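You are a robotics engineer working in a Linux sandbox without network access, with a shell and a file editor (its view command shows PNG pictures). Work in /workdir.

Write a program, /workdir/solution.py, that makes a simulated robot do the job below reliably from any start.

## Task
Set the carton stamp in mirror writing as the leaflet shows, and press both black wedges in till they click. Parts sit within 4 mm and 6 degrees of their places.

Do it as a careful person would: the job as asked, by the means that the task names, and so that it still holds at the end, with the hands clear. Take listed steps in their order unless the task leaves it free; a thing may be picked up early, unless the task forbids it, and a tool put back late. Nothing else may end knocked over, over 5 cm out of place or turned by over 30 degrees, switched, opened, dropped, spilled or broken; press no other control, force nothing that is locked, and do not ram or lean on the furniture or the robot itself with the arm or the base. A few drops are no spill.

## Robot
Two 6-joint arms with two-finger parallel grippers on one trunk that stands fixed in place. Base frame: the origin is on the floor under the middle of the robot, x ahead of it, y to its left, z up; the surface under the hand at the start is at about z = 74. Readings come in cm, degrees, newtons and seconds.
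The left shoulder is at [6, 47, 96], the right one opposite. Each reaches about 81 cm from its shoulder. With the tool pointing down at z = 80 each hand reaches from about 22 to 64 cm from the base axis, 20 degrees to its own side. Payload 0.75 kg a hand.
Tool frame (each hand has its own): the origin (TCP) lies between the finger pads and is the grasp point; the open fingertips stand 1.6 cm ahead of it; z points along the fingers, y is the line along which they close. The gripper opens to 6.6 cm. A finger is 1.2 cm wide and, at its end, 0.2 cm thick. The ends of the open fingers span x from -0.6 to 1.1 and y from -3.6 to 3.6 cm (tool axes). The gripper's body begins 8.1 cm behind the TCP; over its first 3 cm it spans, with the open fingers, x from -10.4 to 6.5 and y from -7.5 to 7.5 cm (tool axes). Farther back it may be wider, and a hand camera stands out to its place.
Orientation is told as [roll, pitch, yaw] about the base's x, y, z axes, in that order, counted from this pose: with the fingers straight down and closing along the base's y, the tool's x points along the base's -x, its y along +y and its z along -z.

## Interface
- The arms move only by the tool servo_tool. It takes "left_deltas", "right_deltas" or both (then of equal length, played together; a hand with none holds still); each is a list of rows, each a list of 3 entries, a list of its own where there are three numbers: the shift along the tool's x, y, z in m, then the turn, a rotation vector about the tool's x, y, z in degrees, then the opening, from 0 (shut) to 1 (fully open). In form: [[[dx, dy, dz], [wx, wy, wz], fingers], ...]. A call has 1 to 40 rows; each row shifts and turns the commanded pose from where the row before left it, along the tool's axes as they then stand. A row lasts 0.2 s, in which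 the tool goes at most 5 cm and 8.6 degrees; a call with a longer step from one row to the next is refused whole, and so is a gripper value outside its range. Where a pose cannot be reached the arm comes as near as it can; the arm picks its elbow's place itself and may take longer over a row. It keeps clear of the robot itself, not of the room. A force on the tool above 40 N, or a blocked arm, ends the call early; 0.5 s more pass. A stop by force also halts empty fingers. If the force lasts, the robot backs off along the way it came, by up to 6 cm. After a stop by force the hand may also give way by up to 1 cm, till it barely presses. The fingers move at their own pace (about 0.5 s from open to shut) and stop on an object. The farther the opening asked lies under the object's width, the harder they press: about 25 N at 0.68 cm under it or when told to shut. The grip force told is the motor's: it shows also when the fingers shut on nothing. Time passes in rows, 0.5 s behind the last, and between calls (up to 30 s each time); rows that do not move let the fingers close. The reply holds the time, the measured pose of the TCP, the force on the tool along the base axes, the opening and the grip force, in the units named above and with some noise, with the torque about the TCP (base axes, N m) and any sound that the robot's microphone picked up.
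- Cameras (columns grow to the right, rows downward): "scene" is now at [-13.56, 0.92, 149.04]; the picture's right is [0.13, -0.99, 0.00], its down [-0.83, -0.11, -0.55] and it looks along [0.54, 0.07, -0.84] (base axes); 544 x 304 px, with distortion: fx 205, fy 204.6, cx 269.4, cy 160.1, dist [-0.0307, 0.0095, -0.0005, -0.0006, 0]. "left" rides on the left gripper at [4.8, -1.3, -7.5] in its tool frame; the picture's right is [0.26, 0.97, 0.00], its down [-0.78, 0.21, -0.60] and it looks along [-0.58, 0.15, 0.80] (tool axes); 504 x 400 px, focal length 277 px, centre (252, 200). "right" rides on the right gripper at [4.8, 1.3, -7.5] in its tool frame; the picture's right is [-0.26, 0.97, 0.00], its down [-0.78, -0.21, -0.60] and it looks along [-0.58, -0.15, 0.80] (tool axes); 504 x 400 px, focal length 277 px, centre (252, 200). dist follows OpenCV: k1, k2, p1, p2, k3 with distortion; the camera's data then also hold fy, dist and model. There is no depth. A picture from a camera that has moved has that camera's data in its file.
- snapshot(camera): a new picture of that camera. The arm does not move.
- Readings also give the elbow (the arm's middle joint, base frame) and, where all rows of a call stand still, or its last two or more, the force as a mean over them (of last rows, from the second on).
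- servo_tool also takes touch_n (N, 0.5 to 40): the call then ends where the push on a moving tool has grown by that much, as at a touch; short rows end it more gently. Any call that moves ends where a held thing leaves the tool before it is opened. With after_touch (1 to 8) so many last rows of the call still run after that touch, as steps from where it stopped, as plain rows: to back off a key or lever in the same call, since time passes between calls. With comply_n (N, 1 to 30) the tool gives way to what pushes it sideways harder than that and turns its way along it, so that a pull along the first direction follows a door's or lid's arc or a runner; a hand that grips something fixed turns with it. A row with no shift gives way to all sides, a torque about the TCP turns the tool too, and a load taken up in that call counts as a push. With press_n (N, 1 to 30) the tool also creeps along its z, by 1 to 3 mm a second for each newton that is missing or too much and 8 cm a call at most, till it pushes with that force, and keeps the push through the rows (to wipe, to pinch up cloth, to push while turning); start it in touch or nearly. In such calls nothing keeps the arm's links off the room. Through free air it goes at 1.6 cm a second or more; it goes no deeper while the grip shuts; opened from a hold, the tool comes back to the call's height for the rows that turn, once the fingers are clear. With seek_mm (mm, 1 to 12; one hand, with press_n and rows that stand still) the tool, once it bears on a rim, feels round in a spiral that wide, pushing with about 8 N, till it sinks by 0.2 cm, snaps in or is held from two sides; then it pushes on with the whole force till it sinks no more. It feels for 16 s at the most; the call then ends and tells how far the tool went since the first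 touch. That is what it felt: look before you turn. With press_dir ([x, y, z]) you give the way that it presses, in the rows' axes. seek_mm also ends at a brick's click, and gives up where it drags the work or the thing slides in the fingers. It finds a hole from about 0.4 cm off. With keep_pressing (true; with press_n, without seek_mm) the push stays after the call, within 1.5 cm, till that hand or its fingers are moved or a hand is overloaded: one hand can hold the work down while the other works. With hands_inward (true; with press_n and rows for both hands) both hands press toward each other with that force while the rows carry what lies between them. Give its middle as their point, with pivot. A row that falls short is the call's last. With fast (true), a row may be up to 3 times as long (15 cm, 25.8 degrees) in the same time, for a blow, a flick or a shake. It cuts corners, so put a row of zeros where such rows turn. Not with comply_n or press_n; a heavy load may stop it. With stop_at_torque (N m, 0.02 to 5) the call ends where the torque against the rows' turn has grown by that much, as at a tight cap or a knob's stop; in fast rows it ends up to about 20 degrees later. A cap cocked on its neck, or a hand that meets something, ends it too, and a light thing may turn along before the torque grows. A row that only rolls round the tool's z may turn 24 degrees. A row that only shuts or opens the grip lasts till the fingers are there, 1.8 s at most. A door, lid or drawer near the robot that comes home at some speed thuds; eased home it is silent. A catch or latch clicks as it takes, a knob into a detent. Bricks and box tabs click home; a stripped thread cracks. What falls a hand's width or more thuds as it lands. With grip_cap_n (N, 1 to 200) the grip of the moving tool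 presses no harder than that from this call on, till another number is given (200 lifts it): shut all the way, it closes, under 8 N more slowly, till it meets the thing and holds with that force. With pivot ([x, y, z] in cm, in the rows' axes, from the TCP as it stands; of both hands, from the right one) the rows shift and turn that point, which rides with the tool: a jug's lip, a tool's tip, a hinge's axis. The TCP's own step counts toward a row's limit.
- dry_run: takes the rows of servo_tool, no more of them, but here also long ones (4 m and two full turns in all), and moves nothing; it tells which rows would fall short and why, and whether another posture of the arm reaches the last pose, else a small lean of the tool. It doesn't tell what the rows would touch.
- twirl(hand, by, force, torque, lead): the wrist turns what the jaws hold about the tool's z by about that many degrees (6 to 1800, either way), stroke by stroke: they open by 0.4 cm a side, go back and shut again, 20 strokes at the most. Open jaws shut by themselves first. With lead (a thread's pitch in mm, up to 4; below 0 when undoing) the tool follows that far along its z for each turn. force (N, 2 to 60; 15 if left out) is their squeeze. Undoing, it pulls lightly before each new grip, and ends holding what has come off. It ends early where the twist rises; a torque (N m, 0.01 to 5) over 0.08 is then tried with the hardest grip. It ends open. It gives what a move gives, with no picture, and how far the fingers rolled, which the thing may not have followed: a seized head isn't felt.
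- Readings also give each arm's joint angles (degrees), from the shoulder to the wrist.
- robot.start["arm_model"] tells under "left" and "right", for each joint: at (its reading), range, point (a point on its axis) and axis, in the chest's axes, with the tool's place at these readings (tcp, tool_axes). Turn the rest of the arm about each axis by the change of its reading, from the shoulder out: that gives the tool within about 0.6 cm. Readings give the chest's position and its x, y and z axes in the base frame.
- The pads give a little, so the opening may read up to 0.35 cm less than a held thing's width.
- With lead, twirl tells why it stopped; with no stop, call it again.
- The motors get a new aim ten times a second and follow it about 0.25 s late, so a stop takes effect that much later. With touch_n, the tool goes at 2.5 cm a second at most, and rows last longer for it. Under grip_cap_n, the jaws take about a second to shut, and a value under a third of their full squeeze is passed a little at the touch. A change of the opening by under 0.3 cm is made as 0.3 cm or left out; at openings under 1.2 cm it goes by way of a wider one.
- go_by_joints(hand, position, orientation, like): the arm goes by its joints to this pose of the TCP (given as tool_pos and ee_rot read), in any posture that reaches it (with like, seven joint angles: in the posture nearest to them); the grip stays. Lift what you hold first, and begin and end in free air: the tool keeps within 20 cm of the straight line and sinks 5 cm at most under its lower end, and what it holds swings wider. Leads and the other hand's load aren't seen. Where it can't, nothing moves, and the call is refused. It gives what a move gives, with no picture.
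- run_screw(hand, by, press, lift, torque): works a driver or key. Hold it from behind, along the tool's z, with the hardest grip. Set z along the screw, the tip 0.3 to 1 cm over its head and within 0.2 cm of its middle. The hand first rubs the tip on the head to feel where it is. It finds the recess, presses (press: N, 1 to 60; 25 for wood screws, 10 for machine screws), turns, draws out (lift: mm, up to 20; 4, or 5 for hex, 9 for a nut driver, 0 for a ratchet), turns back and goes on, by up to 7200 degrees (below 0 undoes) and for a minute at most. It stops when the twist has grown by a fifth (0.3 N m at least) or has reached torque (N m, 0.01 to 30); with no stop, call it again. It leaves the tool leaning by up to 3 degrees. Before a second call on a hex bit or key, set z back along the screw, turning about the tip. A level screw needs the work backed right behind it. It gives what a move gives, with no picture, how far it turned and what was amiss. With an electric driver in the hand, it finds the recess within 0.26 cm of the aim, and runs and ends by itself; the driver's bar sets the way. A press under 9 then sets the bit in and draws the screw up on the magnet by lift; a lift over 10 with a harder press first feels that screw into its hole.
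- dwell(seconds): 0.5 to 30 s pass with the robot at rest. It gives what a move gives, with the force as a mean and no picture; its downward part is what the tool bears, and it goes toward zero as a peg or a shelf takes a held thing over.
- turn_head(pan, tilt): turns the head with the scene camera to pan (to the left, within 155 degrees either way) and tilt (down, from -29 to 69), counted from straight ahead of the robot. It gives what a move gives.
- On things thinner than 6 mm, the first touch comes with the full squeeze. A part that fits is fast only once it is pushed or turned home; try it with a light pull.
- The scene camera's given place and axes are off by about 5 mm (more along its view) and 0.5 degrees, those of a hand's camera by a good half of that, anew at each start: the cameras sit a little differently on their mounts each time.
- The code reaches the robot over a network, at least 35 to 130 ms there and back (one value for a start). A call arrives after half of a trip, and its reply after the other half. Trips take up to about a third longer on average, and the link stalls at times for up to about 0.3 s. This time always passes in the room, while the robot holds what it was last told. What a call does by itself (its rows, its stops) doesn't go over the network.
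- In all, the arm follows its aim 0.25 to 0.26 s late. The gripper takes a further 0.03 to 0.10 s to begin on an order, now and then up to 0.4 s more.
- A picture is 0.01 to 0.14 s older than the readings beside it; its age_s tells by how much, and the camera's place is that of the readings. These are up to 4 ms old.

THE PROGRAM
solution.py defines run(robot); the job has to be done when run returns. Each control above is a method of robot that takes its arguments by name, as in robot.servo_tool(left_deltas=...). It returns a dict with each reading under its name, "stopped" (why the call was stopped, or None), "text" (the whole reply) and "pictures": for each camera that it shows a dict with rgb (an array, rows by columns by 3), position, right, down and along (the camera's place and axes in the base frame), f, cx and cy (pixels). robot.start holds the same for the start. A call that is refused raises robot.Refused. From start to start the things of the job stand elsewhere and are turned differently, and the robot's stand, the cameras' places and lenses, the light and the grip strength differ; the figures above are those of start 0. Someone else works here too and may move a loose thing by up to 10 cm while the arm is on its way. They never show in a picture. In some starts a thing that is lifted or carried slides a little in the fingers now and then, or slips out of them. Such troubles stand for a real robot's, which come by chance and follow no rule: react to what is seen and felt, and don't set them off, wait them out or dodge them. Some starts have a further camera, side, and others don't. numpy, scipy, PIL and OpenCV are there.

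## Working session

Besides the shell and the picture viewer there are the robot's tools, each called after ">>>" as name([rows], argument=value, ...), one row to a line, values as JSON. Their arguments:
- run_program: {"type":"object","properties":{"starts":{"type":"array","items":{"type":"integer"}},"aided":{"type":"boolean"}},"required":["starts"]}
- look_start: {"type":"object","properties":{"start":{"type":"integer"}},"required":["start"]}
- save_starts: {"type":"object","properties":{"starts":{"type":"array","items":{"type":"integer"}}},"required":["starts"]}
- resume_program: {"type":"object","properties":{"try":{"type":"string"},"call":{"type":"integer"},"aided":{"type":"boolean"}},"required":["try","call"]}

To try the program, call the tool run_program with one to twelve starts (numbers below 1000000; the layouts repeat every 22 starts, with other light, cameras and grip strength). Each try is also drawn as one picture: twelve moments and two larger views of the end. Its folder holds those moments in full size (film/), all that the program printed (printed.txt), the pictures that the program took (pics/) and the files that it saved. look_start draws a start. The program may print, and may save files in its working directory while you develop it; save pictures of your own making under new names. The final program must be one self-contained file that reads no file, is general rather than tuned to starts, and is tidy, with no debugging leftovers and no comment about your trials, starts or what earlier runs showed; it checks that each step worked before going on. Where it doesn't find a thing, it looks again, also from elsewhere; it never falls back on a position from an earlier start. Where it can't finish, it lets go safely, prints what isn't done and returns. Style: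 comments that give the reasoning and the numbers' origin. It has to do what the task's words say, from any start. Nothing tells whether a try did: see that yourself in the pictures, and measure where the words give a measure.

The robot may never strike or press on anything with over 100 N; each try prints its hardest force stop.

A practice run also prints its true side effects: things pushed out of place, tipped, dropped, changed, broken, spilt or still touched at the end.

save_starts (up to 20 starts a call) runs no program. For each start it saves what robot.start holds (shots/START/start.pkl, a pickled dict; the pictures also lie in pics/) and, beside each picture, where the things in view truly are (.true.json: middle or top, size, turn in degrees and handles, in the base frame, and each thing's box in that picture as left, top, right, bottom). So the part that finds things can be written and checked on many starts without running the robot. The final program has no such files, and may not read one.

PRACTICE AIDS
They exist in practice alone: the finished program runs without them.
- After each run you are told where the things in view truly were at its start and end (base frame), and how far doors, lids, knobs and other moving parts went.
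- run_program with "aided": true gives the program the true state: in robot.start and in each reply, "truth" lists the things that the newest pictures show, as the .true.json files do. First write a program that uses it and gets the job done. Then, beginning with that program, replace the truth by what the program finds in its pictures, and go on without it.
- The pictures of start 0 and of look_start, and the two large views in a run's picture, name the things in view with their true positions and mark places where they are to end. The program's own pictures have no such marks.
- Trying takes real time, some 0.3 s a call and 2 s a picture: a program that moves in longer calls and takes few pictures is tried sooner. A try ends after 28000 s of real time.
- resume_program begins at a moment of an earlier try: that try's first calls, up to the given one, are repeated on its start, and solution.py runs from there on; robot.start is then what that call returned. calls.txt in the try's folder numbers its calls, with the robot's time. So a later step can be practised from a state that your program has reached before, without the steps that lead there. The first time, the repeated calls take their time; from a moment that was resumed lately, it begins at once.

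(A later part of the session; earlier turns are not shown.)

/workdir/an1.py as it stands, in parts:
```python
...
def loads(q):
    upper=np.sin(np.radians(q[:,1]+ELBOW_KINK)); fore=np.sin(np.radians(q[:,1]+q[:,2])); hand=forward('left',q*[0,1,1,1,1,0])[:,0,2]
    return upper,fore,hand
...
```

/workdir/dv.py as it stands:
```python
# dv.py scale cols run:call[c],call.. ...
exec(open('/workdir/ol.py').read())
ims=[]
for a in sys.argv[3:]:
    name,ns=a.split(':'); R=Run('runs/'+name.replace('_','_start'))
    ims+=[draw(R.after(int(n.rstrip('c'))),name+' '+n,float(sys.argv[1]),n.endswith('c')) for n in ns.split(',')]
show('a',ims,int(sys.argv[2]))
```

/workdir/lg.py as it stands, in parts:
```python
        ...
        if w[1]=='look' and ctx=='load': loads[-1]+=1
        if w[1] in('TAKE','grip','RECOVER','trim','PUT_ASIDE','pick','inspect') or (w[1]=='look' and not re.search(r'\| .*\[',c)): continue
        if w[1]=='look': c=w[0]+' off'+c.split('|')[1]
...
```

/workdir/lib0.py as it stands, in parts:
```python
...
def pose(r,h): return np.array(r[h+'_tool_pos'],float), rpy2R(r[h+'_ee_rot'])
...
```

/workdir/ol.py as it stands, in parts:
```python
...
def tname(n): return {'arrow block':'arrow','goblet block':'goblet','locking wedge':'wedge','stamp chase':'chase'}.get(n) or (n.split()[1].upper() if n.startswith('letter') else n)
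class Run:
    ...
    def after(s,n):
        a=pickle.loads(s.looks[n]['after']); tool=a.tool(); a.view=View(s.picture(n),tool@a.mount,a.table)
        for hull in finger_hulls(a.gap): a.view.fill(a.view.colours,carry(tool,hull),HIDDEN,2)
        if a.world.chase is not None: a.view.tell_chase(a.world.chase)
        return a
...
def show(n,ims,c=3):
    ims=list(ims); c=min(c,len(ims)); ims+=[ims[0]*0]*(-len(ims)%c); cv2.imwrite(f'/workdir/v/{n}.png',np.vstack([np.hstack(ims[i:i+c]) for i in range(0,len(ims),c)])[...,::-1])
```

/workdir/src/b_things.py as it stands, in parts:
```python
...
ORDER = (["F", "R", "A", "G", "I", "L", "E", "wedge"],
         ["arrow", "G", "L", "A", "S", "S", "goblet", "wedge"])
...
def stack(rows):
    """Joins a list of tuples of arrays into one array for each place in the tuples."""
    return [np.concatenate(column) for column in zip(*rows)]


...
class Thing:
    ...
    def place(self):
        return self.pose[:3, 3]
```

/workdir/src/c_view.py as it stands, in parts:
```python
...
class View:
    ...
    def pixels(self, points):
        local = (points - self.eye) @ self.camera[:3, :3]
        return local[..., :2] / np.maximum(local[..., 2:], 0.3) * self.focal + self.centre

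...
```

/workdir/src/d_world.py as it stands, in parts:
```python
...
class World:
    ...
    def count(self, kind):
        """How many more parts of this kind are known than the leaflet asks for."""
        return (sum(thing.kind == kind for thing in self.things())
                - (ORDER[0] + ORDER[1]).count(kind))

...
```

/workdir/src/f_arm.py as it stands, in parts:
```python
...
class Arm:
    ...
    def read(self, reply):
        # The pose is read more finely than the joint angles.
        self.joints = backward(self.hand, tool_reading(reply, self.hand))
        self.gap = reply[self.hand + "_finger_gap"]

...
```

>>> run_program(starts=[2,6,0,1,7,15], aided=true)

```text
start 2: the program ran to its end; ended at 1130 s after 506 calls; force stops 0; side effects: none; picture: runs/022_start2/film.png
truly, at the start (base frame, cm): letter f block middle [43.3, 32.1, 75.2], turned 167.0 degrees; letter r block middle [48.4, 50.8, 75.2], turned -178.0 degrees; letter a block middle [51.8, -18.2, 75.2], turned 99.0 degrees; letter g block middle [41.4, -34.8, 75.2], turned 30.0 degrees; letter i block middle [66.4, 17.7, 75.2], turned -39.0 degrees; letter l block middle [37.4, 32.0, 75.2], turned -134.0 degrees; letter e block middle [36.4, -22.1, 75.2], turned -177.0 degrees; arrow block middle [49.5, 39.5, 75.2], turned -28.0 degrees; letter g block middle [52.7, 26.1, 75.2], turned 103.0 degrees; letter l block middle [66.0, 34.3, 75.2], turned -153.0 degrees; letter a block middle [40.5, -5.4, 75.2], turned -162.0 degrees; letter s block middle [43.1, 20.4, 75.2], turned 176.0 degrees; letter s block middle [27.2, -24.1, 75.2], turned -162.0 degrees; goblet block middle [61.8, -11.5, 75.2], turned 37.0 degrees; locking wedge middle [31.5,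 -4.7, 75.1], turned 164.0 degrees; locking wedge middle [64.8, -29.7, 75.1], turned -46.0 degrees
truly, at the end (base frame, cm): letter f block middle [57.3, -3.8, 76.6], turned -90.0 degrees; letter r block middle [57.3, -1.2, 76.6], turned -90.0 degrees; letter a block middle [57.3, 1.8, 76.6], turned -90.0 degrees; letter g block middle [50.7, -1.7, 76.6], turned -90.0 degrees; letter i block middle [57.3, 7.1, 76.6], turned -90.0 degrees; letter l block middle [50.7, 0.9, 76.6], turned -90.0 degrees; letter e block middle [57.3, 11.3, 76.6], turned -90.0 degrees; arrow block middle [50.7, -4.1, 76.6], turned -90.0 degrees; letter g block middle [57.3, 4.9, 76.6], turned -90.0 degrees; letter l block middle [57.3, 8.9, 76.6], turned -90.0 degrees; letter a block middle [50.7, 3.6, 76.6], turned -90.0 degrees; letter s block middle [50.7, 6.6, 76.6], turned 90.0 degrees; letter s block middle [50.7, 9.3, 76.6], turned -90.0 degrees; goblet block middle [50.7, 11.6, 76.6], turned -90.0 degrees; locking wedge middle [50.7, 13.9, 77.0], turned 91.0 degrees; locking wedge middle [57.3, 13.9, 77.0], turned 90.0 degrees
faults 0 []
calls 506 looks 120 t 1130.1 cpu 85 MB 381

start 6: the program ran to its end; ended at 985 s after 470 calls; force stops 0; side effects: none; picture: runs/022_start6/film.png
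truly, at the start (base frame, cm): letter f block middle [57.8, 25.6, 75.2], turned 175.0 degrees; letter r block middle [46.0, 12.1, 75.2], turned 6.0 degrees; letter a block middle [46.1, -24.5, 75.2], turned 6.0 degrees; letter g block middle [50.9, -30.5, 75.2], turned -98.0 degrees; letter i block middle [31.7, 2.8, 75.2], turned 39.0 degrees; letter l block middle [23.4, 18.9, 75.2], turned 30.0 degrees; letter e block middle [38.6, -9.9, 75.2], turned -108.0 degrees; arrow block middle [68.4, 25.2, 75.2], turned 160.0 degrees; letter g block middle [53.8, 17.9, 75.2], turned 123.0 degrees; letter l block middle [43.5, 26.8, 75.2], turned -101.0 degrees; letter a block middle [38.0, -22.2, 75.2], turned 148.0 degrees; letter s block middle [50.0, 40.0, 75.2], turned 148.0 degrees; letter s block middle [40.2, -0.6, 75.2], turned 111.0 degrees; goblet block middle [26.8, -33.5, 75.2], turned -18.0 degrees; locking wedge middle [58.1, -23.6, 75.1], turned -65.0 degrees; locking wedge middle [29.8, -4.3, 75.1], turned -70.0 degrees
truly, at the end (base frame, cm): letter f block middle [57.3, -13.8, 76.6], turned -90.0 degrees; letter r block middle [57.3, -11.2, 76.6], turned -90.0 degrees; letter a block middle [57.3, -8.2, 76.6], turned -90.0 degrees; letter g block middle [57.3, -5.1, 76.6], turned -90.0 degrees; letter i block middle [57.3, -2.9, 76.6], turned -90.0 degrees; letter l block middle [50.7, -9.1, 76.6], turned -90.0 degrees; letter e block middle [57.3, 1.3, 76.6], turned -90.0 degrees; arrow block middle [50.7, -14.1, 76.6], turned -90.0 degrees; letter g block middle [50.7, -11.7, 76.6], turned -90.0 degrees; letter l block middle [57.3, -1.1, 76.6], turned -90.0 degrees; letter a block middle [50.7, -6.4, 76.6], turned -90.0 degrees; letter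 s block middle [50.7, -3.4, 76.6], turned -90.0 degrees; letter s block middle [50.7, -0.7, 76.6], turned 90.0 degrees; goblet block middle [50.7, 1.6, 76.6], turned -90.0 degrees; locking wedge middle [50.7, 3.9, 77.0], turned 90.0 degrees; locking wedge middle [57.3, 3.9, 77.0], turned 90.0 degrees
faults 0 []
calls 470 looks 105 t 985.1 cpu 71 MB 385

start 0: the program ran to its end; ended at 964 s after 459 calls; force stops 0; side effects: none; picture: runs/022_start0/film.png
truly, at the start (base frame, cm): letter f block middle [37.9, 18.8, 75.2], turned -40.0 degrees; letter r block middle [27.3, 37.2, 75.2], turned 102.0 degrees; letter a block middle [43.4, 3.6, 75.2], turned -180.0 degrees; letter g block middle [45.2, -33.3, 75.2], turned -13.0 degrees; letter i block middle [33.8, 6.0, 75.2], turned -177.0 degrees; letter l block middle [44.0, 45.7, 75.2], turned 19.0 degrees; letter e block middle [38.3, -2.2, 75.2], turned 12.0 degrees; arrow block middle [43.5, 35.6, 75.2], turned 158.0 degrees; letter g block middle [49.4, 24.7, 75.2], turned -98.0 degrees; letter l block middle [34.3, 27.8, 75.2], turned -81.0 degrees; letter a block middle [65.4, 16.3, 75.2], turned 65.0 degrees; letter s block middle [66.2, 23.4, 75.2], turned 23.0 degrees; letter s block middle [39.4, -9.2, 75.2], turned -167.0 degrees; goblet block middle [57.5, -20.9, 75.2], turned 162.0 degrees; locking wedge middle [54.0, -32.8, 75.1], turned -161.0 degrees; locking wedge middle [30.0, -11.4, 75.1], turned -36.0 degrees
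truly, at the end (base frame, cm): letter f block middle [57.3, -3.8, 76.6], turned -90.0 degrees; letter r block middle [57.3, -1.2, 76.6], turned -90.0 degrees; letter a block middle [57.3, 1.8, 76.6], turned -90.0 degrees; letter g block middle [50.7, -1.7, 76.6], turned -90.0 degrees; letter i block middle [57.3, 7.1, 76.6], turned -90.0 degrees; letter l block middle [57.3, 8.9, 76.6], turned -90.0 degrees; letter e block middle [57.3, 11.3, 76.6], turned -90.0 degrees; arrow block middle [50.7, -4.1, 76.6], turned -90.0 degrees; letter g block middle [57.3, 4.9, 76.6], turned -90.0 degrees; letter l block middle [50.7, 0.9, 76.6], turned -90.0 degrees; letter a block middle [50.7, 3.6, 76.6], turned -90.0 degrees; letter s block middle [50.7, 9.3, 76.6], turned 90.0 degrees; letter s block middle [50.7, 6.6, 76.6], turned -90.0 degrees; goblet block middle [50.7, 11.6, 76.6], turned -90.0 degrees; locking wedge middle [57.3, 13.9, 77.0], turned 90.0 degrees; locking wedge middle [50.7, 13.9, 77.0], turned 90.0 degrees
faults 0 []
calls 459 looks 117 t 964.5 cpu 83 MB 391

start 1: the program ran to its end; ended at 1184 s after 553 calls; force stops 0; side effects: none; picture: runs/022_start1/film.png
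truly, at the start (base frame, cm): letter f block middle [61.4, 22.1, 75.2], turned 79.0 degrees; letter r block middle [65.4, 43.7, 75.2], turned -83.0 degrees; letter a block middle [52.5, -24.5, 75.2], turned -12.0 degrees; letter g block middle [30.6, 13.7, 75.2], turned 125.0 degrees; letter i block middle [68.6, 11.4, 75.2], turned 167.0 degrees; letter l block middle [40.3, 9.7, 75.2], turned 27.0 degrees; letter e block middle [63.9, -21.1, 75.2], turned -180.0 degrees; arrow block middle [64.5, -7.8, 75.2], turned 176.0 degrees; letter l block middle [38.6, 33.9, 75.2], turned 66.0 degrees; letter a block middle [41.2, 2.2, 75.2], turned 89.0 degrees; letter s block middle [48.1, 26.8, 75.2], turned -86.0 degrees; letter s block middle [39.0, -15.7, 75.2], turned -104.0 degrees; goblet block middle [71.1, -20.5, 75.2], turned -109.0 degrees; locking wedge middle [48.8, -16.7, 75.1], turned 157.0 degrees; locking wedge middle [53.5, -31.4, 75.1], turned 61.0 degrees; stamp chase middle [54.0, 5.0, 75.2], turned -90.0 degrees
truly, at the end (base frame, cm): letter f block middle [57.3, -3.8, 76.6], turned -90.0 degrees; letter r block middle [57.3, -1.2, 76.6], turned -90.0 degrees; letter a block middle [57.3, 1.8, 76.6], turned -90.0 degrees; letter g block middle [57.3, 4.9, 76.6], turned -90.0 degrees; letter i block middle [57.3, 7.1, 76.6], turned 90.0 degrees; letter l block middle [50.7, 0.9, 76.6], turned -90.0 degrees; letter e block middle [57.3, 11.3, 76.6], turned -90.0 degrees; arrow block middle [50.7, -4.1, 76.6], turned -90.0 degrees; letter g block middle [50.7, -1.7, 76.6], turned -90.0 degrees; letter l block middle [57.3, 8.9, 76.6], turned -90.0 degrees; letter a block middle [50.7, 3.6, 76.6], turned -90.0 degrees; letter s block middle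 [50.7, 6.6, 76.6], turned 90.0 degrees; letter s block middle [50.7, 9.3, 76.6], turned -90.0 degrees; goblet block middle [50.7, 11.6, 76.6], turned -90.0 degrees; locking wedge middle [50.7, 13.9, 77.0], turned 91.0 degrees; locking wedge middle [57.3, 13.9, 77.0], turned 90.0 degrees
faults 0 []
calls 553 looks 131 t 1183.6 cpu 100 MB 387

start 7: the program ran to its end; ended at 956 s after 469 calls; force stops 0; side effects: none; picture: runs/022_start7/film.png
truly, at the start (base frame, cm): letter f block middle [43.2, 20.0, 75.2], turned -55.0 degrees; letter r block middle [63.8, 42.6, 75.2], turned 98.0 degrees; letter a block middle [43.0, -7.4, 75.2], turned -41.0 degrees; letter g block middle [63.8, -13.7, 75.2], turned 74.0 degrees; letter i block middle [39.3, 32.1, 75.2], turned 98.0 degrees; letter l block middle [46.6, 27.7, 75.2], turned 39.0 degrees; letter e block middle [64.4, -29.7, 75.2], turned -40.0 degrees; arrow block middle [52.4, 23.3, 75.2], turned -178.0 degrees; letter g block middle [33.5, 15.6, 75.2], turned -126.0 degrees; letter l block middle [23.3, 24.5, 75.2], turned -162.0 degrees; letter a block middle [53.2, -19.3, 75.2], turned 125.0 degrees; letter s block middle [55.1, 35.3, 75.2], turned 69.0 degrees; letter s block middle [36.0, -11.0, 75.2], turned 7.0 degrees; goblet block middle [54.6, -30.1, 75.2], turned 15.0 degrees; locking wedge middle [43.2, -32.4, 75.1], turned 87.0 degrees; locking wedge middle [43.2, -17.2, 75.1], turned -11.0 degrees
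truly, at the end (base frame, cm): letter f block middle [57.3, -3.8, 76.6], turned -90.0 degrees; letter r block middle [57.3, -1.2, 76.6], turned -90.0 degrees; letter a block middle [50.7, 3.6, 76.6], turned -90.0 degrees; letter g block middle [50.7, -1.7, 76.6], turned -90.0 degrees; letter i block middle [57.3, 7.1, 76.6], turned -90.0 degrees; letter l block middle [57.3, 8.9, 76.6], turned -90.0 degrees; letter e block middle [57.3, 11.3, 76.6], turned -90.0 degrees; arrow block middle [50.7, -4.1, 76.6], turned -90.0 degrees; letter g block middle [57.3, 4.9, 76.6], turned -90.0 degrees; letter l block middle [50.7, 0.9, 76.6], turned -90.0 degrees; letter a block middle [57.3, 1.8, 76.6], turned -90.0 degrees; letter s block middle [50.7, 9.3, 76.6], turned -90.0 degrees; letter s block middle [50.7, 6.6, 76.6], turned 90.0 degrees; goblet block middle [50.7, 11.6, 76.6], turned -90.0 degrees; locking wedge middle [50.7, 13.9, 77.0], turned 90.0 degrees; locking wedge middle [57.3, 13.9, 77.0], turned 90.0 degrees
faults 0 []
calls 469 looks 106 t 956.3 cpu 69 MB 376

start 15: the program ran to its end; ended at 1182 s after 542 calls; force stops 1, the hardest at 40 N; side effects: none; picture: runs/022_start15/film.png
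truly, at the start (base frame, cm): letter f block middle [54.1, 27.7, 75.2], turned 30.0 degrees; letter r block middle [38.7, 9.9, 75.2], turned 179.0 degrees; letter a block middle [64.0, -38.4, 75.2], turned -162.0 degrees; letter g block middle [42.0, -29.8, 75.2], turned 0.0 degrees; letter i block middle [67.1, 7.5, 75.2], turned 72.0 degrees; letter l block middle [40.9, 1.8, 75.2], turned -1.0 degrees; letter e block middle [32.8, -38.4, 75.2], turned -80.0 degrees; arrow block middle [46.0, 12.1, 75.2], turned 80.0 degrees; letter g block middle [38.6, -16.8, 75.2], turned -120.0 degrees; letter l block middle [53.7, 18.3, 75.2], turned 93.0 degrees; letter a block middle [51.1, -45.4, 75.2], turned -45.0 degrees; letter s block middle [68.4, -10.5, 75.2], turned -135.0 degrees; letter s block middle [44.2, -23.5, 75.2], turned -78.0 degrees; goblet block middle [67.8, -17.9, 75.2], turned -36.0 degrees; locking wedge middle [59.8, -24.6, 75.1], turned -50.0 degrees; locking wedge middle [32.1, -2.7, 75.1], turned 83.0 degrees
truly, at the end (base frame, cm): letter f block middle [57.3, -13.8, 76.6], turned -90.0 degrees; letter r block middle [57.3, -11.2, 76.6], turned -90.0 degrees; letter a block middle [50.7, -6.4, 76.6], turned -90.0 degrees; letter g block middle [50.7, -11.7, 76.6], turned -90.0 degrees; letter i block middle [57.3, -2.9, 76.6], turned 90.0 degrees; letter l block middle [50.7, -9.1, 76.6], turned -90.0 degrees; letter e block middle [57.3, 1.3, 76.6], turned -90.0 degrees; arrow block middle [50.7, -14.1, 76.6], turned -90.0 degrees; letter g block middle [57.3, -5.1, 76.6], turned -90.0 degrees; letter l block middle [57.3, -1.1, 76.6], turned -90.0 degrees; letter a block middle [57.3, -8.2, 76.6], turned -90.0 degrees; letter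 s block middle [50.7, -0.7, 76.6], turned 90.0 degrees; letter s block middle [50.7, -3.4, 76.6], turned 90.0 degrees; goblet block middle [50.7, 1.6, 76.6], turned -90.0 degrees; locking wedge middle [50.7, 3.9, 77.0], turned 89.0 degrees; locking wedge middle [57.3, 3.9, 77.0], turned 90.0 degrees
faults 0 []
calls 542 looks 115 t 1182.1 cpu 90 MB 385
```

```bash
cd /workdir; sed -i "s/if w\[1\] in('TAKE','grip',/if 'dev drop' in c or 'slipped out' in c or (w[1]=='lower' and int(w[2])<4) or 'snap' in c or w[1] in('TAKE','grip',/" lg.py; for s in 2 6 0 1 7 15; do python lg.py 022_start$s | cut -c1-110; echo; done
```

```text
022_start2 loads 1211122231221222222
6 ORIENT [-0.8 -1.51] <survey > +17
27 DROP F 30 30 [56.26, 11.29, 80.38] <load F>
28 FORGET F [56.8 11.81 80.6 ] <load F>
47 lower 4 [-0.14 -0.21 0.1 ] <load R>
60 DROP A 3 31 [41.84, -4.16, 84.17] <load A> +82
61 FORGET A [41.7 -3.87 83.6 ] <load A> +83
64 ORIENT [ 0.51 -0.1 ] <load A>
97 DROP G 24 24 [56.15, 11.56, 79.86] <load G>
98 FORGET G [56.38 11.78 79.98] <load G>
221 DROP arrow 7 11 [50.01, 11.28, 83.14] <load arrow>
222 FORGET arrow [50.27 11.37 83.22] <load arrow>
225 askew arrow sk8
281 lower 5 [-0.16 -0.13 0.04] <load arrow>
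323 DROP L 12 35 [40.45, 20.97, 85.38] <load L>
324 FORGET L [39.77 20.96 84.89] <load L>

022_start6 loads 122211222222322222
6 ORIENT [-2.26 0.16] <survey > +16
6 FORGET E [40.06 -9.57 75.25] <survey >
31 DROP F 32 32 [56.01, 2.25, 80.25] <load F>
32 FORGET F [55.54 2.25 80.4 ] <load F>
76 DROP A 20 27 [57.09, 1.49, 89.52] <load A>
77 FORGET A [56.73 1.54 89.26] <load A>
80 RESCUE A [56.5 -0.3 77.1] sure 0.0 <load A>
89 DROP A 12 22 [42.2, 4.86, 83.7] <set_down A> +100
90 FORGET A [42.11 4.86 83.89] <set_down A> +101
141 UPSET something is in the way <load G>
144 DROP G 6 14 [43.24, 4.69, 83.06] <set_down G>
145 FORGET G [43.11 5.16 83.09] <set_down G>
150 RESCUE G [50.5 2.9 77.1] sure 0.0 <set_down G>
169 DROP G 14 14 [56.3, 1.44, 81.15] <load G>
170 FORGET G [55.82 1.58 80.77] <load G>
190 lower 5 [-0.02 -0.23 0.05] <load I>
304 lower 5 [-0.11 -0.16 0.23] <load G>
344 askew A sk3
399 lower 4 [-0.14 -0.27 0.09] <load S>

022_start0 loads 22222222222212223
123 DROP E 8 8 [35.98, 8.91, 78.61] <set_down E>
124 FORGET E [36.04 8.87 78.77] <set_down E>
152 DROP wedge 11 11 [35.95, 9.22, 78.44] <set_down wedge>
153 FORGET wedge [36. 9.16 78.63] <set_down wedge>
171 FORGET L [34.12 27.99 75.25] <pick wedge>
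271 FORGET S [66.1 23.67 75.25] <set_down A>
271 off L[ 8.3 15.6 -1.3] <set_down A>
296 DROP S 18 33 [47.41, 4.19, 85.16] <load S>
297 FORGET S [47.46 4.25 85.02] <load S>
319 DROP S 9 21 [37.88, -0.02, 82.44] <set_down S> +341
320 FORGET S [38.04 0.01 83.16] <set_down S> +342
323 askew S sk3
327 askew S sk3
331 off L[ 8.3 15.2 -1.3] <inspect S>
331 askew S sk3
335 askew S sk3
345 askew S sk10
350 FORGET S [41.3 11.01 75.35] <inspect S>
388 FORGET L [65.6 24.08 75.25] <inspect S>
411 DROP goblet 15 15 [35.6, 1.04, 78.32] <set_down goblet>
412 FORGET goblet [35.77 0.84 78.47] <set_down goblet>

022_start1 loads 22212222222222322
6 ORIENT [-0.96 -1.68] <survey >
12 FORGET wedge [ 49.45 -16.11 75.1 ] <survey >
25 REREAD I L [68.75 11.38 75.25] <pick I>
25 off L[28.8 1.6 0. ] <pick I>
27 FORGET L [69.07 11.28 75.25] <inspect I> +224
34 DROP I 10 17 [42.96, 14.38, 83.22] <set_down I>
35 FORGET I [43.2 13.97 83.67] <set_down I>
40 ORIENT [ 0.34 -0.57] <set_down I>
40 RESCUE I [51.7 9.5 77.2] sure 0.0 <set_down I>
48 UPSET out of reach <set_down I>
62 DROP F 14 16 [32.4, 4.74, 78.96] <set_down F>
63 FORGET F [32.43 4.12 79.13] <set_down F>
93 lower 4 [-0.09 -0.15 0.08] <load R>
116 DROP A 12 13 [56.32, 11.51, 79.88] <load A> +184
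117 FORGET A [56.17 10.69 79.97] <load A> +185
120 RESCUE A [57.4 11.4 77.1] sure 0.0 <load A>
137 DROP A 16 32 [39.68, -7.18, 84.48] <set_down A> +161
138 FORGET A [39.06 -6.75 83.98] <set_down A> +162
161 heard: thud <set_down A>
165 FORGET I [40.24 -6.78 76. ] <set_down A>
215 FORGET I [38.11 0.71 76. ] <inspect I> +224
218 FORGET I [37.9 -0.48 74.7 ] <pick I>
298 lower 5 [ 0.04 -0.35 0.21] <load E>
338 askew arrow sk20
486 askew goblet sk10
510 lower 4 [-0.11 -0.23 0.07] <load goblet>

022_start7 loads 222122222322222222
6 ORIENT [-0.83 -0.16] <survey > +16
12 FORGET A [ 52.3 -19.34 75.25] <survey >
12 FORGET wedge [ 42.61 -32.85 75.1 ] <survey >
48 DROP R 16 18 [38.15, 8.61, 78.97] <set_down R> +71
49 FORGET R [37.01 8.18 78.73] <set_down R> +72
61 DROP R 17 24 [56.34, 10.06, 87.5] <load R>
62 FORGET R [56.11 10.44 87.39] <load R>
65 RESCUE R [56.9 9.7 77.1] sure 0.0 <load R>
75 RESCUE R [57.2 9.6 77. ] sure 0.0 <set_down R>
108 DROP A 25 27 [37.23, 5.7, 79.22] <set_down A> +130
109 FORGET A [36.76 6.06 79.27] <set_down A> +131
119 DROP A 2 29 [41.92, 8.45, 86.63] <load A>
120 FORGET A [41.2 8.83 86.17] <load A>

022_start15 loads 12125222222222223
3 off S[-1.3 -1.9 0. ] 2.9s <survey >
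6 FORGET arrow [45.53 11.06 75.25] <survey >
19 DROP F 29 29 [33.95, 16.62, 79.54] <set_down F>
20 FORGET F [33.41 16.88 78.93] <set_down F>
29 DROP F 29 30 [56.14, 2.36, 80.24] <load F>
30 FORGET F [56.14 2.39 80.18] <load F>
73 DROP A 11 11 [56.54, 2.19, 80.36] <load A>
74 FORGET A [56.33 1.86 80.29] <load A>
132 DROP I 30 30 [56.5, 2.43, 80.37] <load I>
133 FORGET I [56.26 2.02 80.29] <load I> +151
136 RESCUE I [57.3 -0.3 76.1] sure 0.0 <load I> +143 +154
142 UPSET the jaws have not met the part as planned <load I>
150 STOP stopped in row 4 (left hand): the held thing left the tool; the commanded pose is now the measured on
150 UPSET stopped in row 4 (left hand): the held thing left the tool; the commanded pose is now the measured o
160 STOP stopped in row 4 (right hand): the force on the tool passed its limit at 40 N (the readings are from 
160 stops so far: 1, the hardest at 40 N <load I> +161 +162 +197 +199 +200 +201
160 UPSET stopped in row 4 (right hand): the force on the tool passed its limit at 40 N (the readings are from
163 stops so far: 1, the hardest at 40 N <set_down I> +165 +166 +167 +187 +188 +189
167 askew I sk2
168 stops so far: 1, the hardest at 40 N <pick I> +169 +173 +177 +181 +183 +184
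171 stops so far: 1, the hardest at 40 N <inspect I> +175 +179
187 DROP I 17 19 [35.92, 15.23, 78.19] <set_down I>
188 FORGET I [37.1 15.08 78.51] <set_down I>
205 stops so far: 1, the hardest at 40 N <block_home I> +206 +207
209 stops so far: 1, the hardest at 40 N <pick L> +211 +212 +213 +214 +215 +221
216 heard: thud <set_down L>
216 stops so far: 1, the hardest at 40 N <set_down L> +217 +218 +219 +226 +228 +229
216 DROP L 6 24 [42.2, 3.43, 85.26] <set_down L>
217 FORGET L [41.66 3.17 85. ] <set_down L>
238 stops so far: 1, the hardest at 40 N <load L> +240 +241 +242 +243 +244 +246
244 lower 5 [ 0. -0.15 0.03] <load L>
248 stops so far: 1, the hardest at 40 N <block_home L> +249 +250 +378 +379 +380
252 stops so far: 1, the hardest at 40 N <pick E> +253 +255 +256 +257 +263 +264
258 stops so far: 1, the hardest at 40 N <set_down E> +260 +261 +262
269 stops so far: 1, the hardest at 40 N <load E> +271 +272 +273 +274 +276 +277
274 lower 4 [-0.04 -0.12 -0.05] <load E>
278 stops so far: 1, the hardest at 40 N <block_home E> +279 +280
282 stops so far: 1, the hardest at 40 N <inspect E>
284 stops so far: 1, the hardest at 40 N <pick wedge> +286 +287 +288 +289 +295 +297
290 stops so far: 1, the hardest at 40 N <set_down wedge> +292 +293 +294 +508 +510 +511
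300 stops so far: 1, the hardest at 40 N <load wedge> +302 +303 +305 +306 +521 +523
307 stops so far: 1, the hardest at 40 N <wedge_home wedge> +309 +310 +311 +312 +313 +314
317 stops so far: 1, the hardest at 40 N <pick arrow> +319 +320 +321 +322
323 stops so far: 1, the hardest at 40 N <load arrow> +325 +326 +327 +328 +330 +331
328 lower 4 [-0.17 -0.12 0.03] <load arrow>
332 stops so far: 1, the hardest at 40 N <block_home arrow> +333 +334
336 stops so far: 1, the hardest at 40 N <pick G> +337 +339 +340 +341 +347 +348
342 stops so far: 1, the hardest at 40 N <set_down G> +344 +345 +346
353 stops so far: 1, the hardest at 40 N <load G> +355 +356 +357 +358 +360 +361
358 lower 4 [-0.16 0.06 -0.06] <load G>
362 stops so far: 1, the hardest at 40 N <block_home G> +363 +364
382 stops so far: 1, the hardest at 40 N <pick A> +383 +385 +386 +387 +393 +394
388 stops so far: 1, the hardest at 40 N <set_down A> +390 +391 +392
400 stops so far: 1, the hardest at 40 N <load A> +402 +403 +404 +405 +407 +408
405 lower 4 [-0.1 -0.08 0. ] <load A>
409 stops so far: 1, the hardest at 40 N <block_home A> +410 +411
413 stops so far: 1, the hardest at 40 N <pick S> +414 +416 +417 +418 +424 +425
419 stops so far: 1, the hardest at 40 N <set_down S> +421 +422 +423 +447 +449 +450
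430 stops so far: 1, the hardest at 40 N <load S> +432 +433 +435 +436 +458 +460
437 stops so far: 1, the hardest at 40 N <block_home S> +438 +439 +466 +467 +468
470 stops so far: 1, the hardest at 40 N <pick goblet> +471 +473 +474 +475 +476 +477
479 stops so far: 1, the hardest at 40 N <set_down goblet> +481 +482 +483
490 stops so far: 1, the hardest at 40 N <load goblet> +492 +493 +494 +496 +497
498 stops so far: 1, the hardest at 40 N <block_home goblet> +499 +500
```

```bash
cd /workdir; sed -i "s/if 'dev drop' in c or/if 'stops so far' in c or 'dev drop' in c or/" lg.py; python lg.py 022_start15 132 168 | cut -c1-2200; grep -h "^ 160" runs/022_start15/log.txt | cut -c1-300; python lg.py 022_start0 319 356 | cut -c1-1800; python dv.py 0.9 4 022_15:136,138,143,145,154,157 022_0:325,329
```

```text
132 DROP I 30 30 [56.5, 2.43, 80.37] / 132 UPSET dev drop / 132 RECOVER / 133 UPSET the part has slipped out / 133 FORGET I [56.26 2.02 80.29] / 136 look l A G L I | 1.5s / 136 RESCUE I [57.3 -0.3 76.1] sure 0.0 / 139 look r A G L I / 139 TAKE I [57.1 -0.6 76.7] right w2.5 sk26 cost 9.4 q[ 49. 58. 56. -27. 31. -134.] goal None / 141 grip 0.0 / 142 UPSET the jaws have not met the part as planned / 142 RECOVER / 143 RESCUE I [57.1 -0.6 76.7] sure 0.0 / 146 look l G S go we I / 146 TAKE I [57.2 0.4 76.1] left w2.5 sk17 cost 5.7 q[ 46. 66. 40. -20. 47. -143.] goal None / 149 grip 2.51 / 150 STOP stopped in row 4 (left hand): the held thing left the tool; the commanded pose is now the measured one / 150 UPSET stopped in row 4 (left hand): the held thing left the tool; the commanded pose is now the measured one / 150 RECOVER / 151 UPSET the part has slipped out / 151 FORGET I [56.27 0.6 80.74] / 154 look l A G L L I / 154 RESCUE I [57.3 -0.4 76.1] sure 0.0 / 157 look r A G L L I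 / 157 TAKE I [57.2 -0.6 76.5] right w2.5 sk27 cost 11.7 q[ 48. 63. 46. -22. 40. -126.] goal None / 159 grip 2.44 / 160 STOP stopped in row 4 (right hand): the force on the tool passed its limit at 40 N (the readings are from after the stop); the commanded pose is now the measured one / 160 TEXT stops so far: 1, the hardest at 40 N / 160 UPSET stopped in row 4 (right hand): the force on the tool passed its limit at 40 N (the readings are from after the stop); the commanded pose is now the measured one / 160 RECOVER / 161 TEXT stops so far: 1, the hardest at 40 N / 161 grip 2.4 / 162 TEXT stops so far: 1, the hardest at 40 N / 162 PUT_ASIDE / 162 SET_DOWN / 163 TEXT stops so far: 1, the hardest at 40 N / 164 look r I we ar / 165 TEXT stops so far: 1, the hardest at 40 N / 166 TEXT stops so far: 1, the hardest at 40 N / 167 TEXT stops so far: 1, the hardest at 40 N / 167 PICK I [36. 10. 74.7] left w4.0 sk2 cost 6.5 q[40. 63. 52. 21. 95. 32.] goal [36. 10. 75.2] / 168 TEXT stops so far: 1, the hardest at 40 N
 160    STOP stopped in row 4 (right hand): the force on the tool passed its limit at 40 N (the readings are from after the stop); the commanded pose is now the measured one
 160    TEXT stops so far: 1, the hardest at 40 N
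 160    UPSET stopped in row 4 (right hand): the force on the tool passed its limit at 40 N (the readings are from after the stop); the commanded pose is now the measured one
 160 RECOVER
319 DROP S 9 21 [37.88, -0.02, 82.44] / 319 UPSET dev drop / 319 RECOVER / 320 UPSET the part has slipped out / 320 FORGET S [38.04 0.01 83.16] / 323 look r F ar G L we S / 323 PICK S [42.5 0.8 75.2] right w2.7 sk3 cost 5.5 q[41. 63. 50. 37. 66. 77.] goal [36. 2. 76.] / 325 look r ar S / 325 INSPECT S [42.2 0.9 75.2] sure 0.0 / 327 look r F R A ar G L A go S / 327 pick -> False / 327 PICK S [42.4 0.9 75.2] right w2.7 sk3 cost 5.5 q[41. 63. 51. 37. 65. 77.] goal [36. 2. 76.] / 329 look r ar S / 329 INSPECT S [42.1 0.9 75.2] sure 0.0 / 331 look r R A G L E we G L A L S | L[ 8.3 15.2 -1.3] / 331 pick -> False / 331 PICK S [42.5 0.7 75.2] right w2.7 sk3 cost 5.6 q[41. 64. 49. 36. 67. 77.] goal [36. 2. 76.] / 333 look r ar G S / 333 INSPECT S [42.3 0.8 75.2] sure 0.0 / 335 look r ar G we S / 335 pick -> False / 335 PICK S [42.3 0.5 75.2] right w2.7 sk3 cost 5.8 q[41. 65. 46. 36. 70. 78.] goal [40. 2. 76.] / 337 look r ar S / 337 TAKE S [42.3 0.8 75.2] right w2.7 sk3 cost 5.8 q[41. 63. 51. 37. 65. 77.] goal [40. 2. 76.] / 339 grip 2.6 / 340 SET_DOWN / 341 DROP S 3 18 [42.41, 1.79, 82.5] / 341 UPSET dev drop / 341 RECOVER / 342 UPSET the part has slipped out / 342 FORGET S [42.45 1.56 83.13] / 345 look r F ar G L we S / 345 PICK S [41.4 10.7 75.3] left w2.5 sk10 cost 6.1 q[30. 58. 64. 40. 78. 55.] goal [40. 1. 76.] / 348 look l we S / 348 INSPECT S [41.3 11. 75.3] sure 0.0 / 350 FORGET S [41.3 11.01 75.35] / 350 look l R A G L A we S / 350 inspect -> False / 350 pick -> False / 350 PICK S [41.5 10.6 75.2] right w2.7 sk0 cost 6.6 q[ 66. 65. 47. -34. 43. -123.] goal [40. 1. 76.] / 353 look r we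 S / 353 INSPECT S [41.5 10.5 75.2] sure 0.0 / 355 look r A we S / 355 pick -> False / 355 PICK S [41.6 10.5 75.2] right w2.7 sk0 cost 6.5 q[ 66. 63. 49. -34. 42. -124.] goal [40. 1. 76.]Traceback (most recent call last):
  File "/workdir/dv.py", line 6, in <module>
    ims+=[draw(R.after(int(n.rstrip('c'))),name+' '+n,float(sys.argv[1]),n.endswith('c')) for n in ns.split(',')]
               ~~~~~~~^^^^^^^^^^^^^^^^^^^^
  File "<string>", line 18, in after
KeyError: 138
```

```bash
cd /workdir; python dv.py 0.9 4 022_15:136,139,146,157 022_0:271,331,325,327; python - <<'EOF'
exec(open('/workdir/ol.py').read())
R=Run('runs/022_start15')
for n in (136,139,146,157):
    a=pickle.loads(R.looks[n]['after']); p=[p for p in a.world.loose if p.kind=='I'][0]
    print(n,p.place,p.pose[:3,2],[(x['centre'],x['yaw'],x.get('tilt')) for x in R.looks[n]['truth'] if tname(x['name'])=='I'], a.world.chase.place)
EOF
```

```text
136 [57.29 -0.31 76.13] [-0.04 -0.99 -0.11] [([57.3, 0.3, 76.1], -78.0, 90)] [53.93 -5.62 75.2 ]
139 [57.14 -0.59 76.71] [ 0.07 -0.95  0.29] [([57.3, 0.3, 76.1], -78.0, 90)] [53.94 -5.59 75.2 ]
146 [57.25  0.42 76.13] [-0.01 -1.   -0.06] [([57.3, 1.1, 76.1], -86.0, 90)] [53.94 -5.59 75.2 ]
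157 [57.2  -0.62 76.47] [-0.02 -0.96  0.28] [([57.3, 0.2, 76.1], -84.0, 90)] [53.94 -5.6  75.2 ]
```

View /workdir/v/a.png

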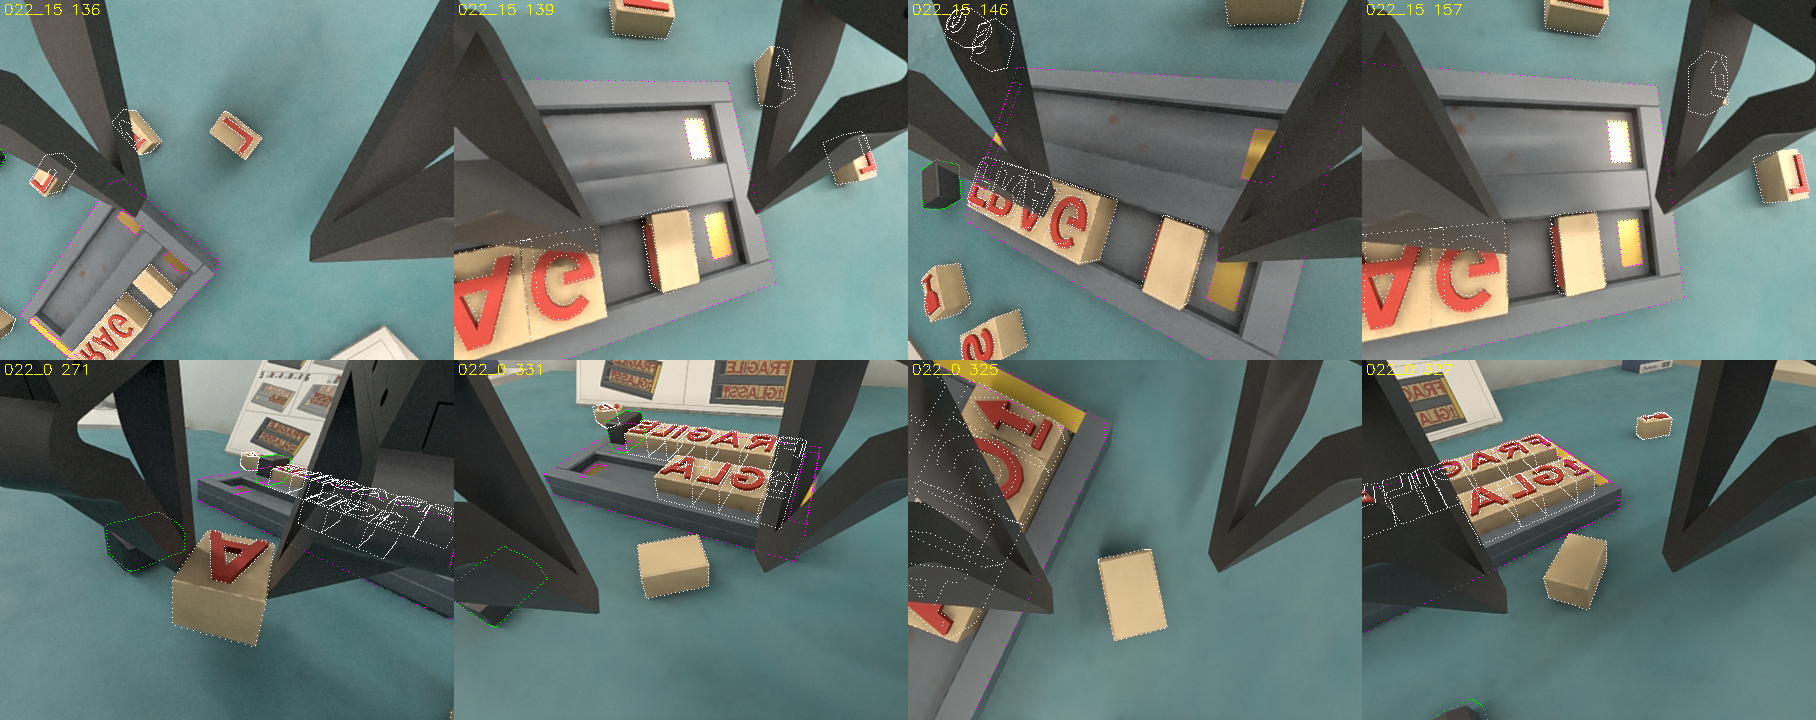

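```bash
cd /workdir; ls v | head -80; python - <<'EOF'
exec(open('/workdir/ol.py').read())
best=[]
for name in glob.glob('runs/02[12]_*')+glob.glob('runs/016_*'):
    R=Run(name)
    for n in R.looks:
        p=R.calls[n][3]['pic']; pos,al=np.array(p['position']),np.array(p['along'])
        a=pickle.loads(R.looks[n]['after']) if al[0]>0.6 else None
        if a is None or a.world.chase is None: continue
        c=np.array([77,a.world.chase.place[1]+11,86])-pos; d=np.linalg.norm(c); cos=c@al/d
        best.append((cos,d,name,n))
for b in sorted(best,reverse=True)[:8]: print(b)
EOF
```

```text
a.png
b.png
(np.float64(0.989479577143443), np.float64(52.56182289040708), 'runs/021_start13', 525)
(np.float64(0.9854604498736546), np.float64(52.980127682072116), 'runs/021_start5', 514)
(np.float64(0.9846061108947981), np.float64(52.662306436811356), 'runs/022_start15', 515)
(np.float64(0.9845611653655265), np.float64(52.94761143902666), 'runs/021_start5', 230)
(np.float64(0.9819224892976155), np.float64(48.596712761554855), 'runs/021_start3', 335)
(np.float64(0.9819079152710922), np.float64(52.304178750781624), 'runs/016_start4', 393)
(np.float64(0.970781086760725), np.float64(55.84976622895154), 'runs/021_start5', 327)
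(np.float64(0.9706381305980006), np.float64(55.76888560680882), 'runs/021_start3', 424)
```

```bash
cd /workdir; python - <<'EOF'
exec(open('/workdir/ol.py').read())
ims=[]
for name,n in (('runs/021_start13',525),('runs/021_start5',514),('runs/021_start3',335),('runs/021_start14',211)):
    R=Run(name); a=R.after(n); v=a.view; y0=a.world.chase.place[1]
    # rectify onto the leaning leaflet plane
    u,w=np.meshgrid(np.linspace(y0+35,y0-13,960),np.linspace(31,0,620))
    P=np.stack([72+w*np.sin(np.radians(24)),u,74+w*np.cos(np.radians(24))],-1)
    ims.append(cv2.remap(v.rgb,*np.moveaxis(v.pixels(P).astype('f4'),-1,0),cv2.INTER_CUBIC).clip(0,255).astype('u1'))
show('b',ims,2)
EOF
```

```text
(no output)
```

View /workdir/v/b.png

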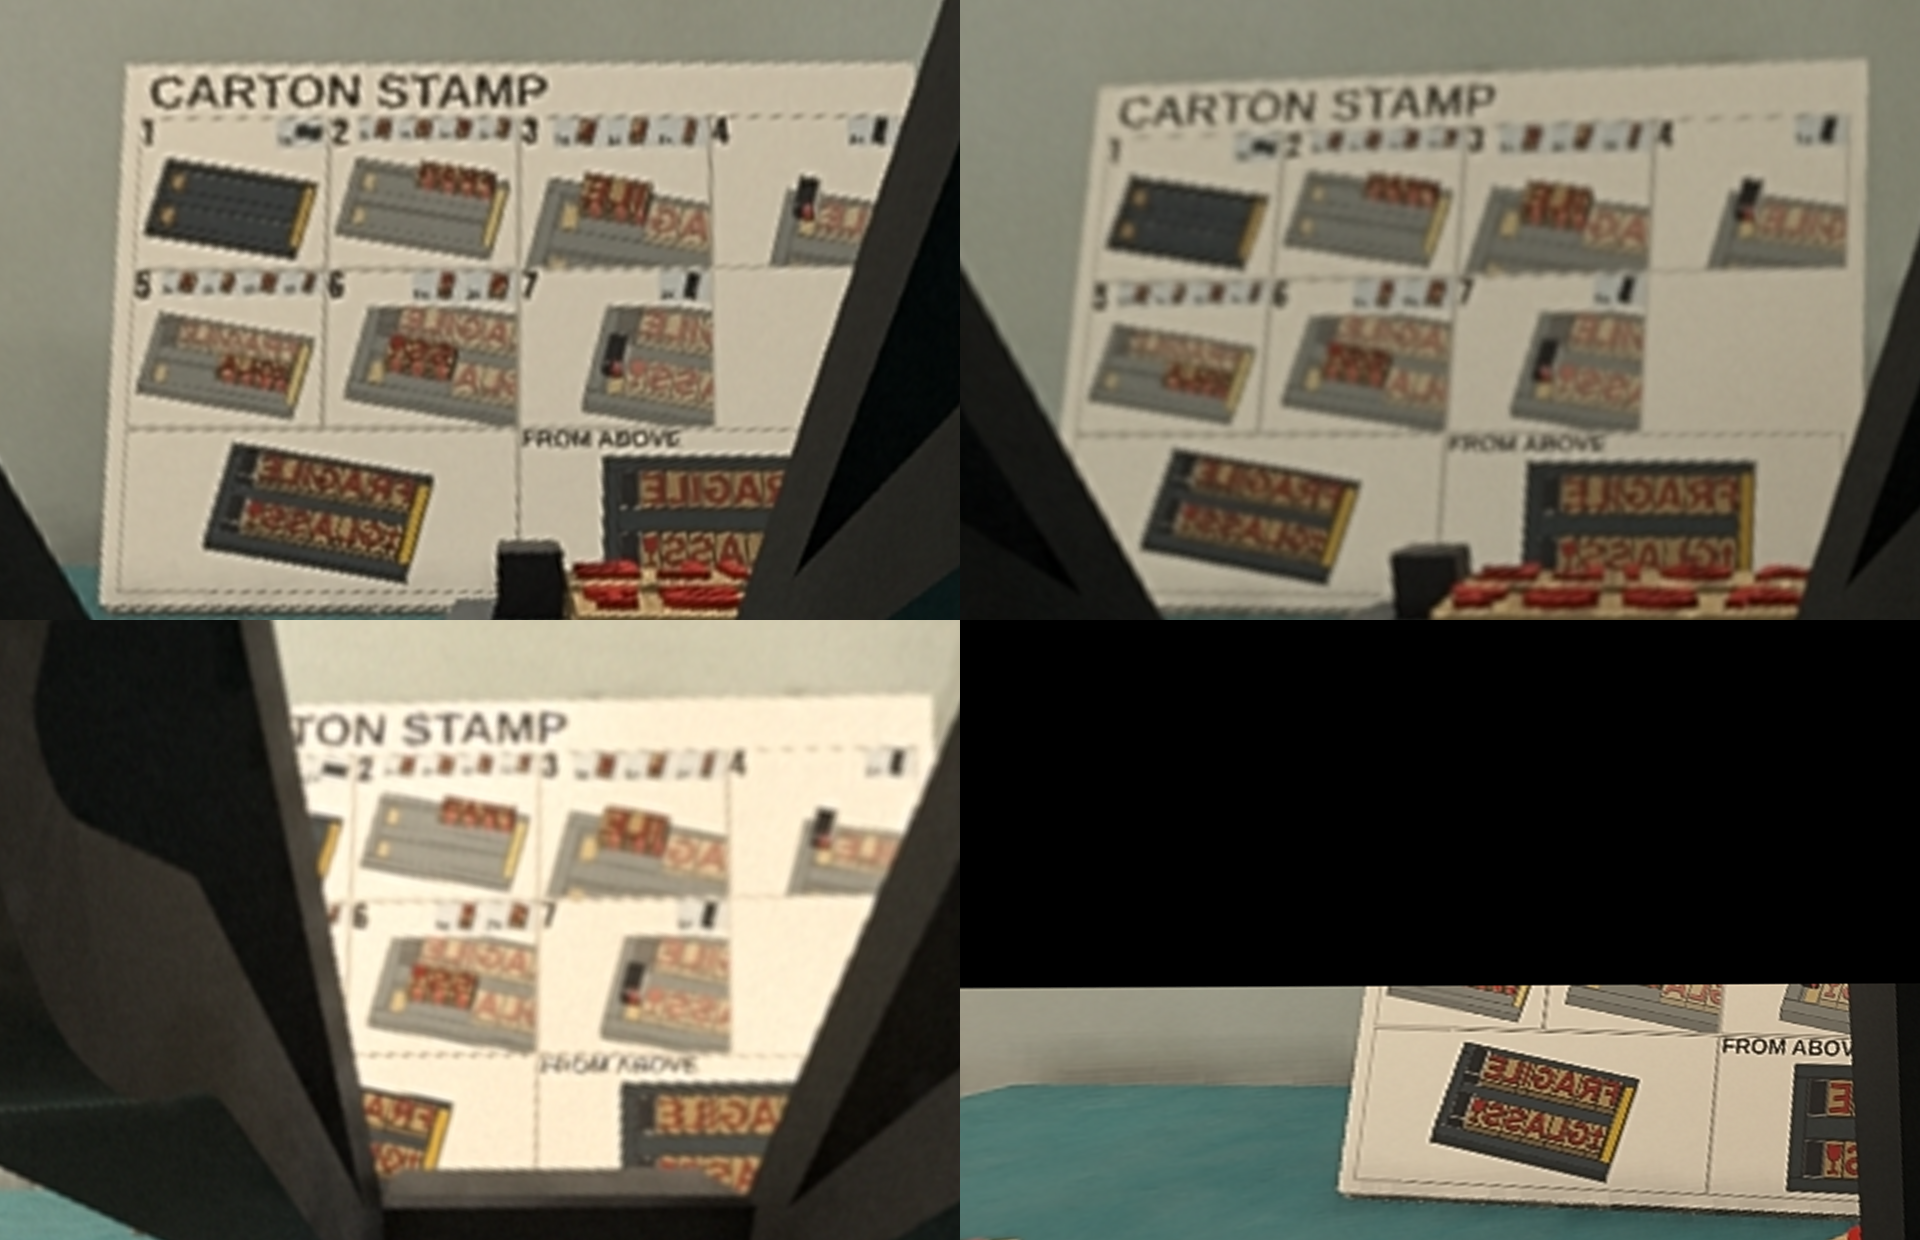

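```bash
cd /workdir; cat > an18.py <<'EOF'
exec(open('/workdir/ol.py').read())
from scipy.optimize import linear_sum_assignment
for name in sorted(glob.glob('runs/01[46]_*')+glob.glob('runs/02[12]_*')):
    R=Run(name); known=[]; out=[]; picks=[(int(l[:4]),l) for l in R.L['lines'] if l[5:].startswith(('PICK','RESCUE'))]
    touched=set(); ch=[]
    first={}
    for n in sorted(R.looks):
        T=R.looks[n]['truth'] or []
        ch+=[tuple(x['centre']) for x in T if tname(x['name'])=='chase']
        a=None
        for kind in set(tname(x['name']) for x in T)-{'chase'}:
            P=[np.array(x['centre']) for x in T if tname(x['name'])==kind]; K=first.setdefault(kind,[]); cap=(ORDER[0]+ORDER[1]).count(kind)
            for p in P:
                if any(np.linalg.norm(p-k)<1.5 for k in K): continue
                npick=sum(1 for m,l in picks if m<n-2 and l.split()[2]==kind and any(mm>m and mm<n and 'grip' in ll for mm,ll in [(int(q[:4]),q) for q in R.L['lines'] if q[5:].strip().startswith('grip') and m<int(q[:4])<m+9]))
                if len(K)>=cap and npick==0 and p[2]<76:
                    d=min(np.linalg.norm(p-k) for k in K); last=[l.split()[2] for m,l in picks if m<=n][-1:]
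                    out.append(f"{kind}@{n} d{d:.0f} (last pick {last})")
                K.append(p)
    print(name[5:],len(set(ch)),out)
EOF
python an18.py
```

```text
014_start1 1 ["E@246 d8 (last pick ['E'])"]
014_start10 0 []
014_start15 1 []
014_start17 0 []
014_start8 0 []
014_start9 0 ["S@40 d2 (last pick ['F'])"]
016_start10 0 []
016_start11 1 ["F@21 d9 (last pick ['F'])"]
016_start12 0 []
016_start17 0 ["I@127 d8 (last pick ['I'])"]
016_start4 1 []
016_start8 0 []
016_start9 0 ["S@22 d6 (last pick ['F'])"]
021_start13 1 []
021_start14 1 []
021_start2 0 []
021_start3 1 []
021_start5 0 []
021_start6 1 []
022_start0 1 []
022_start1 1 []
022_start15 1 []
022_start2 0 []
022_start6 1 []
022_start7 1 []
```

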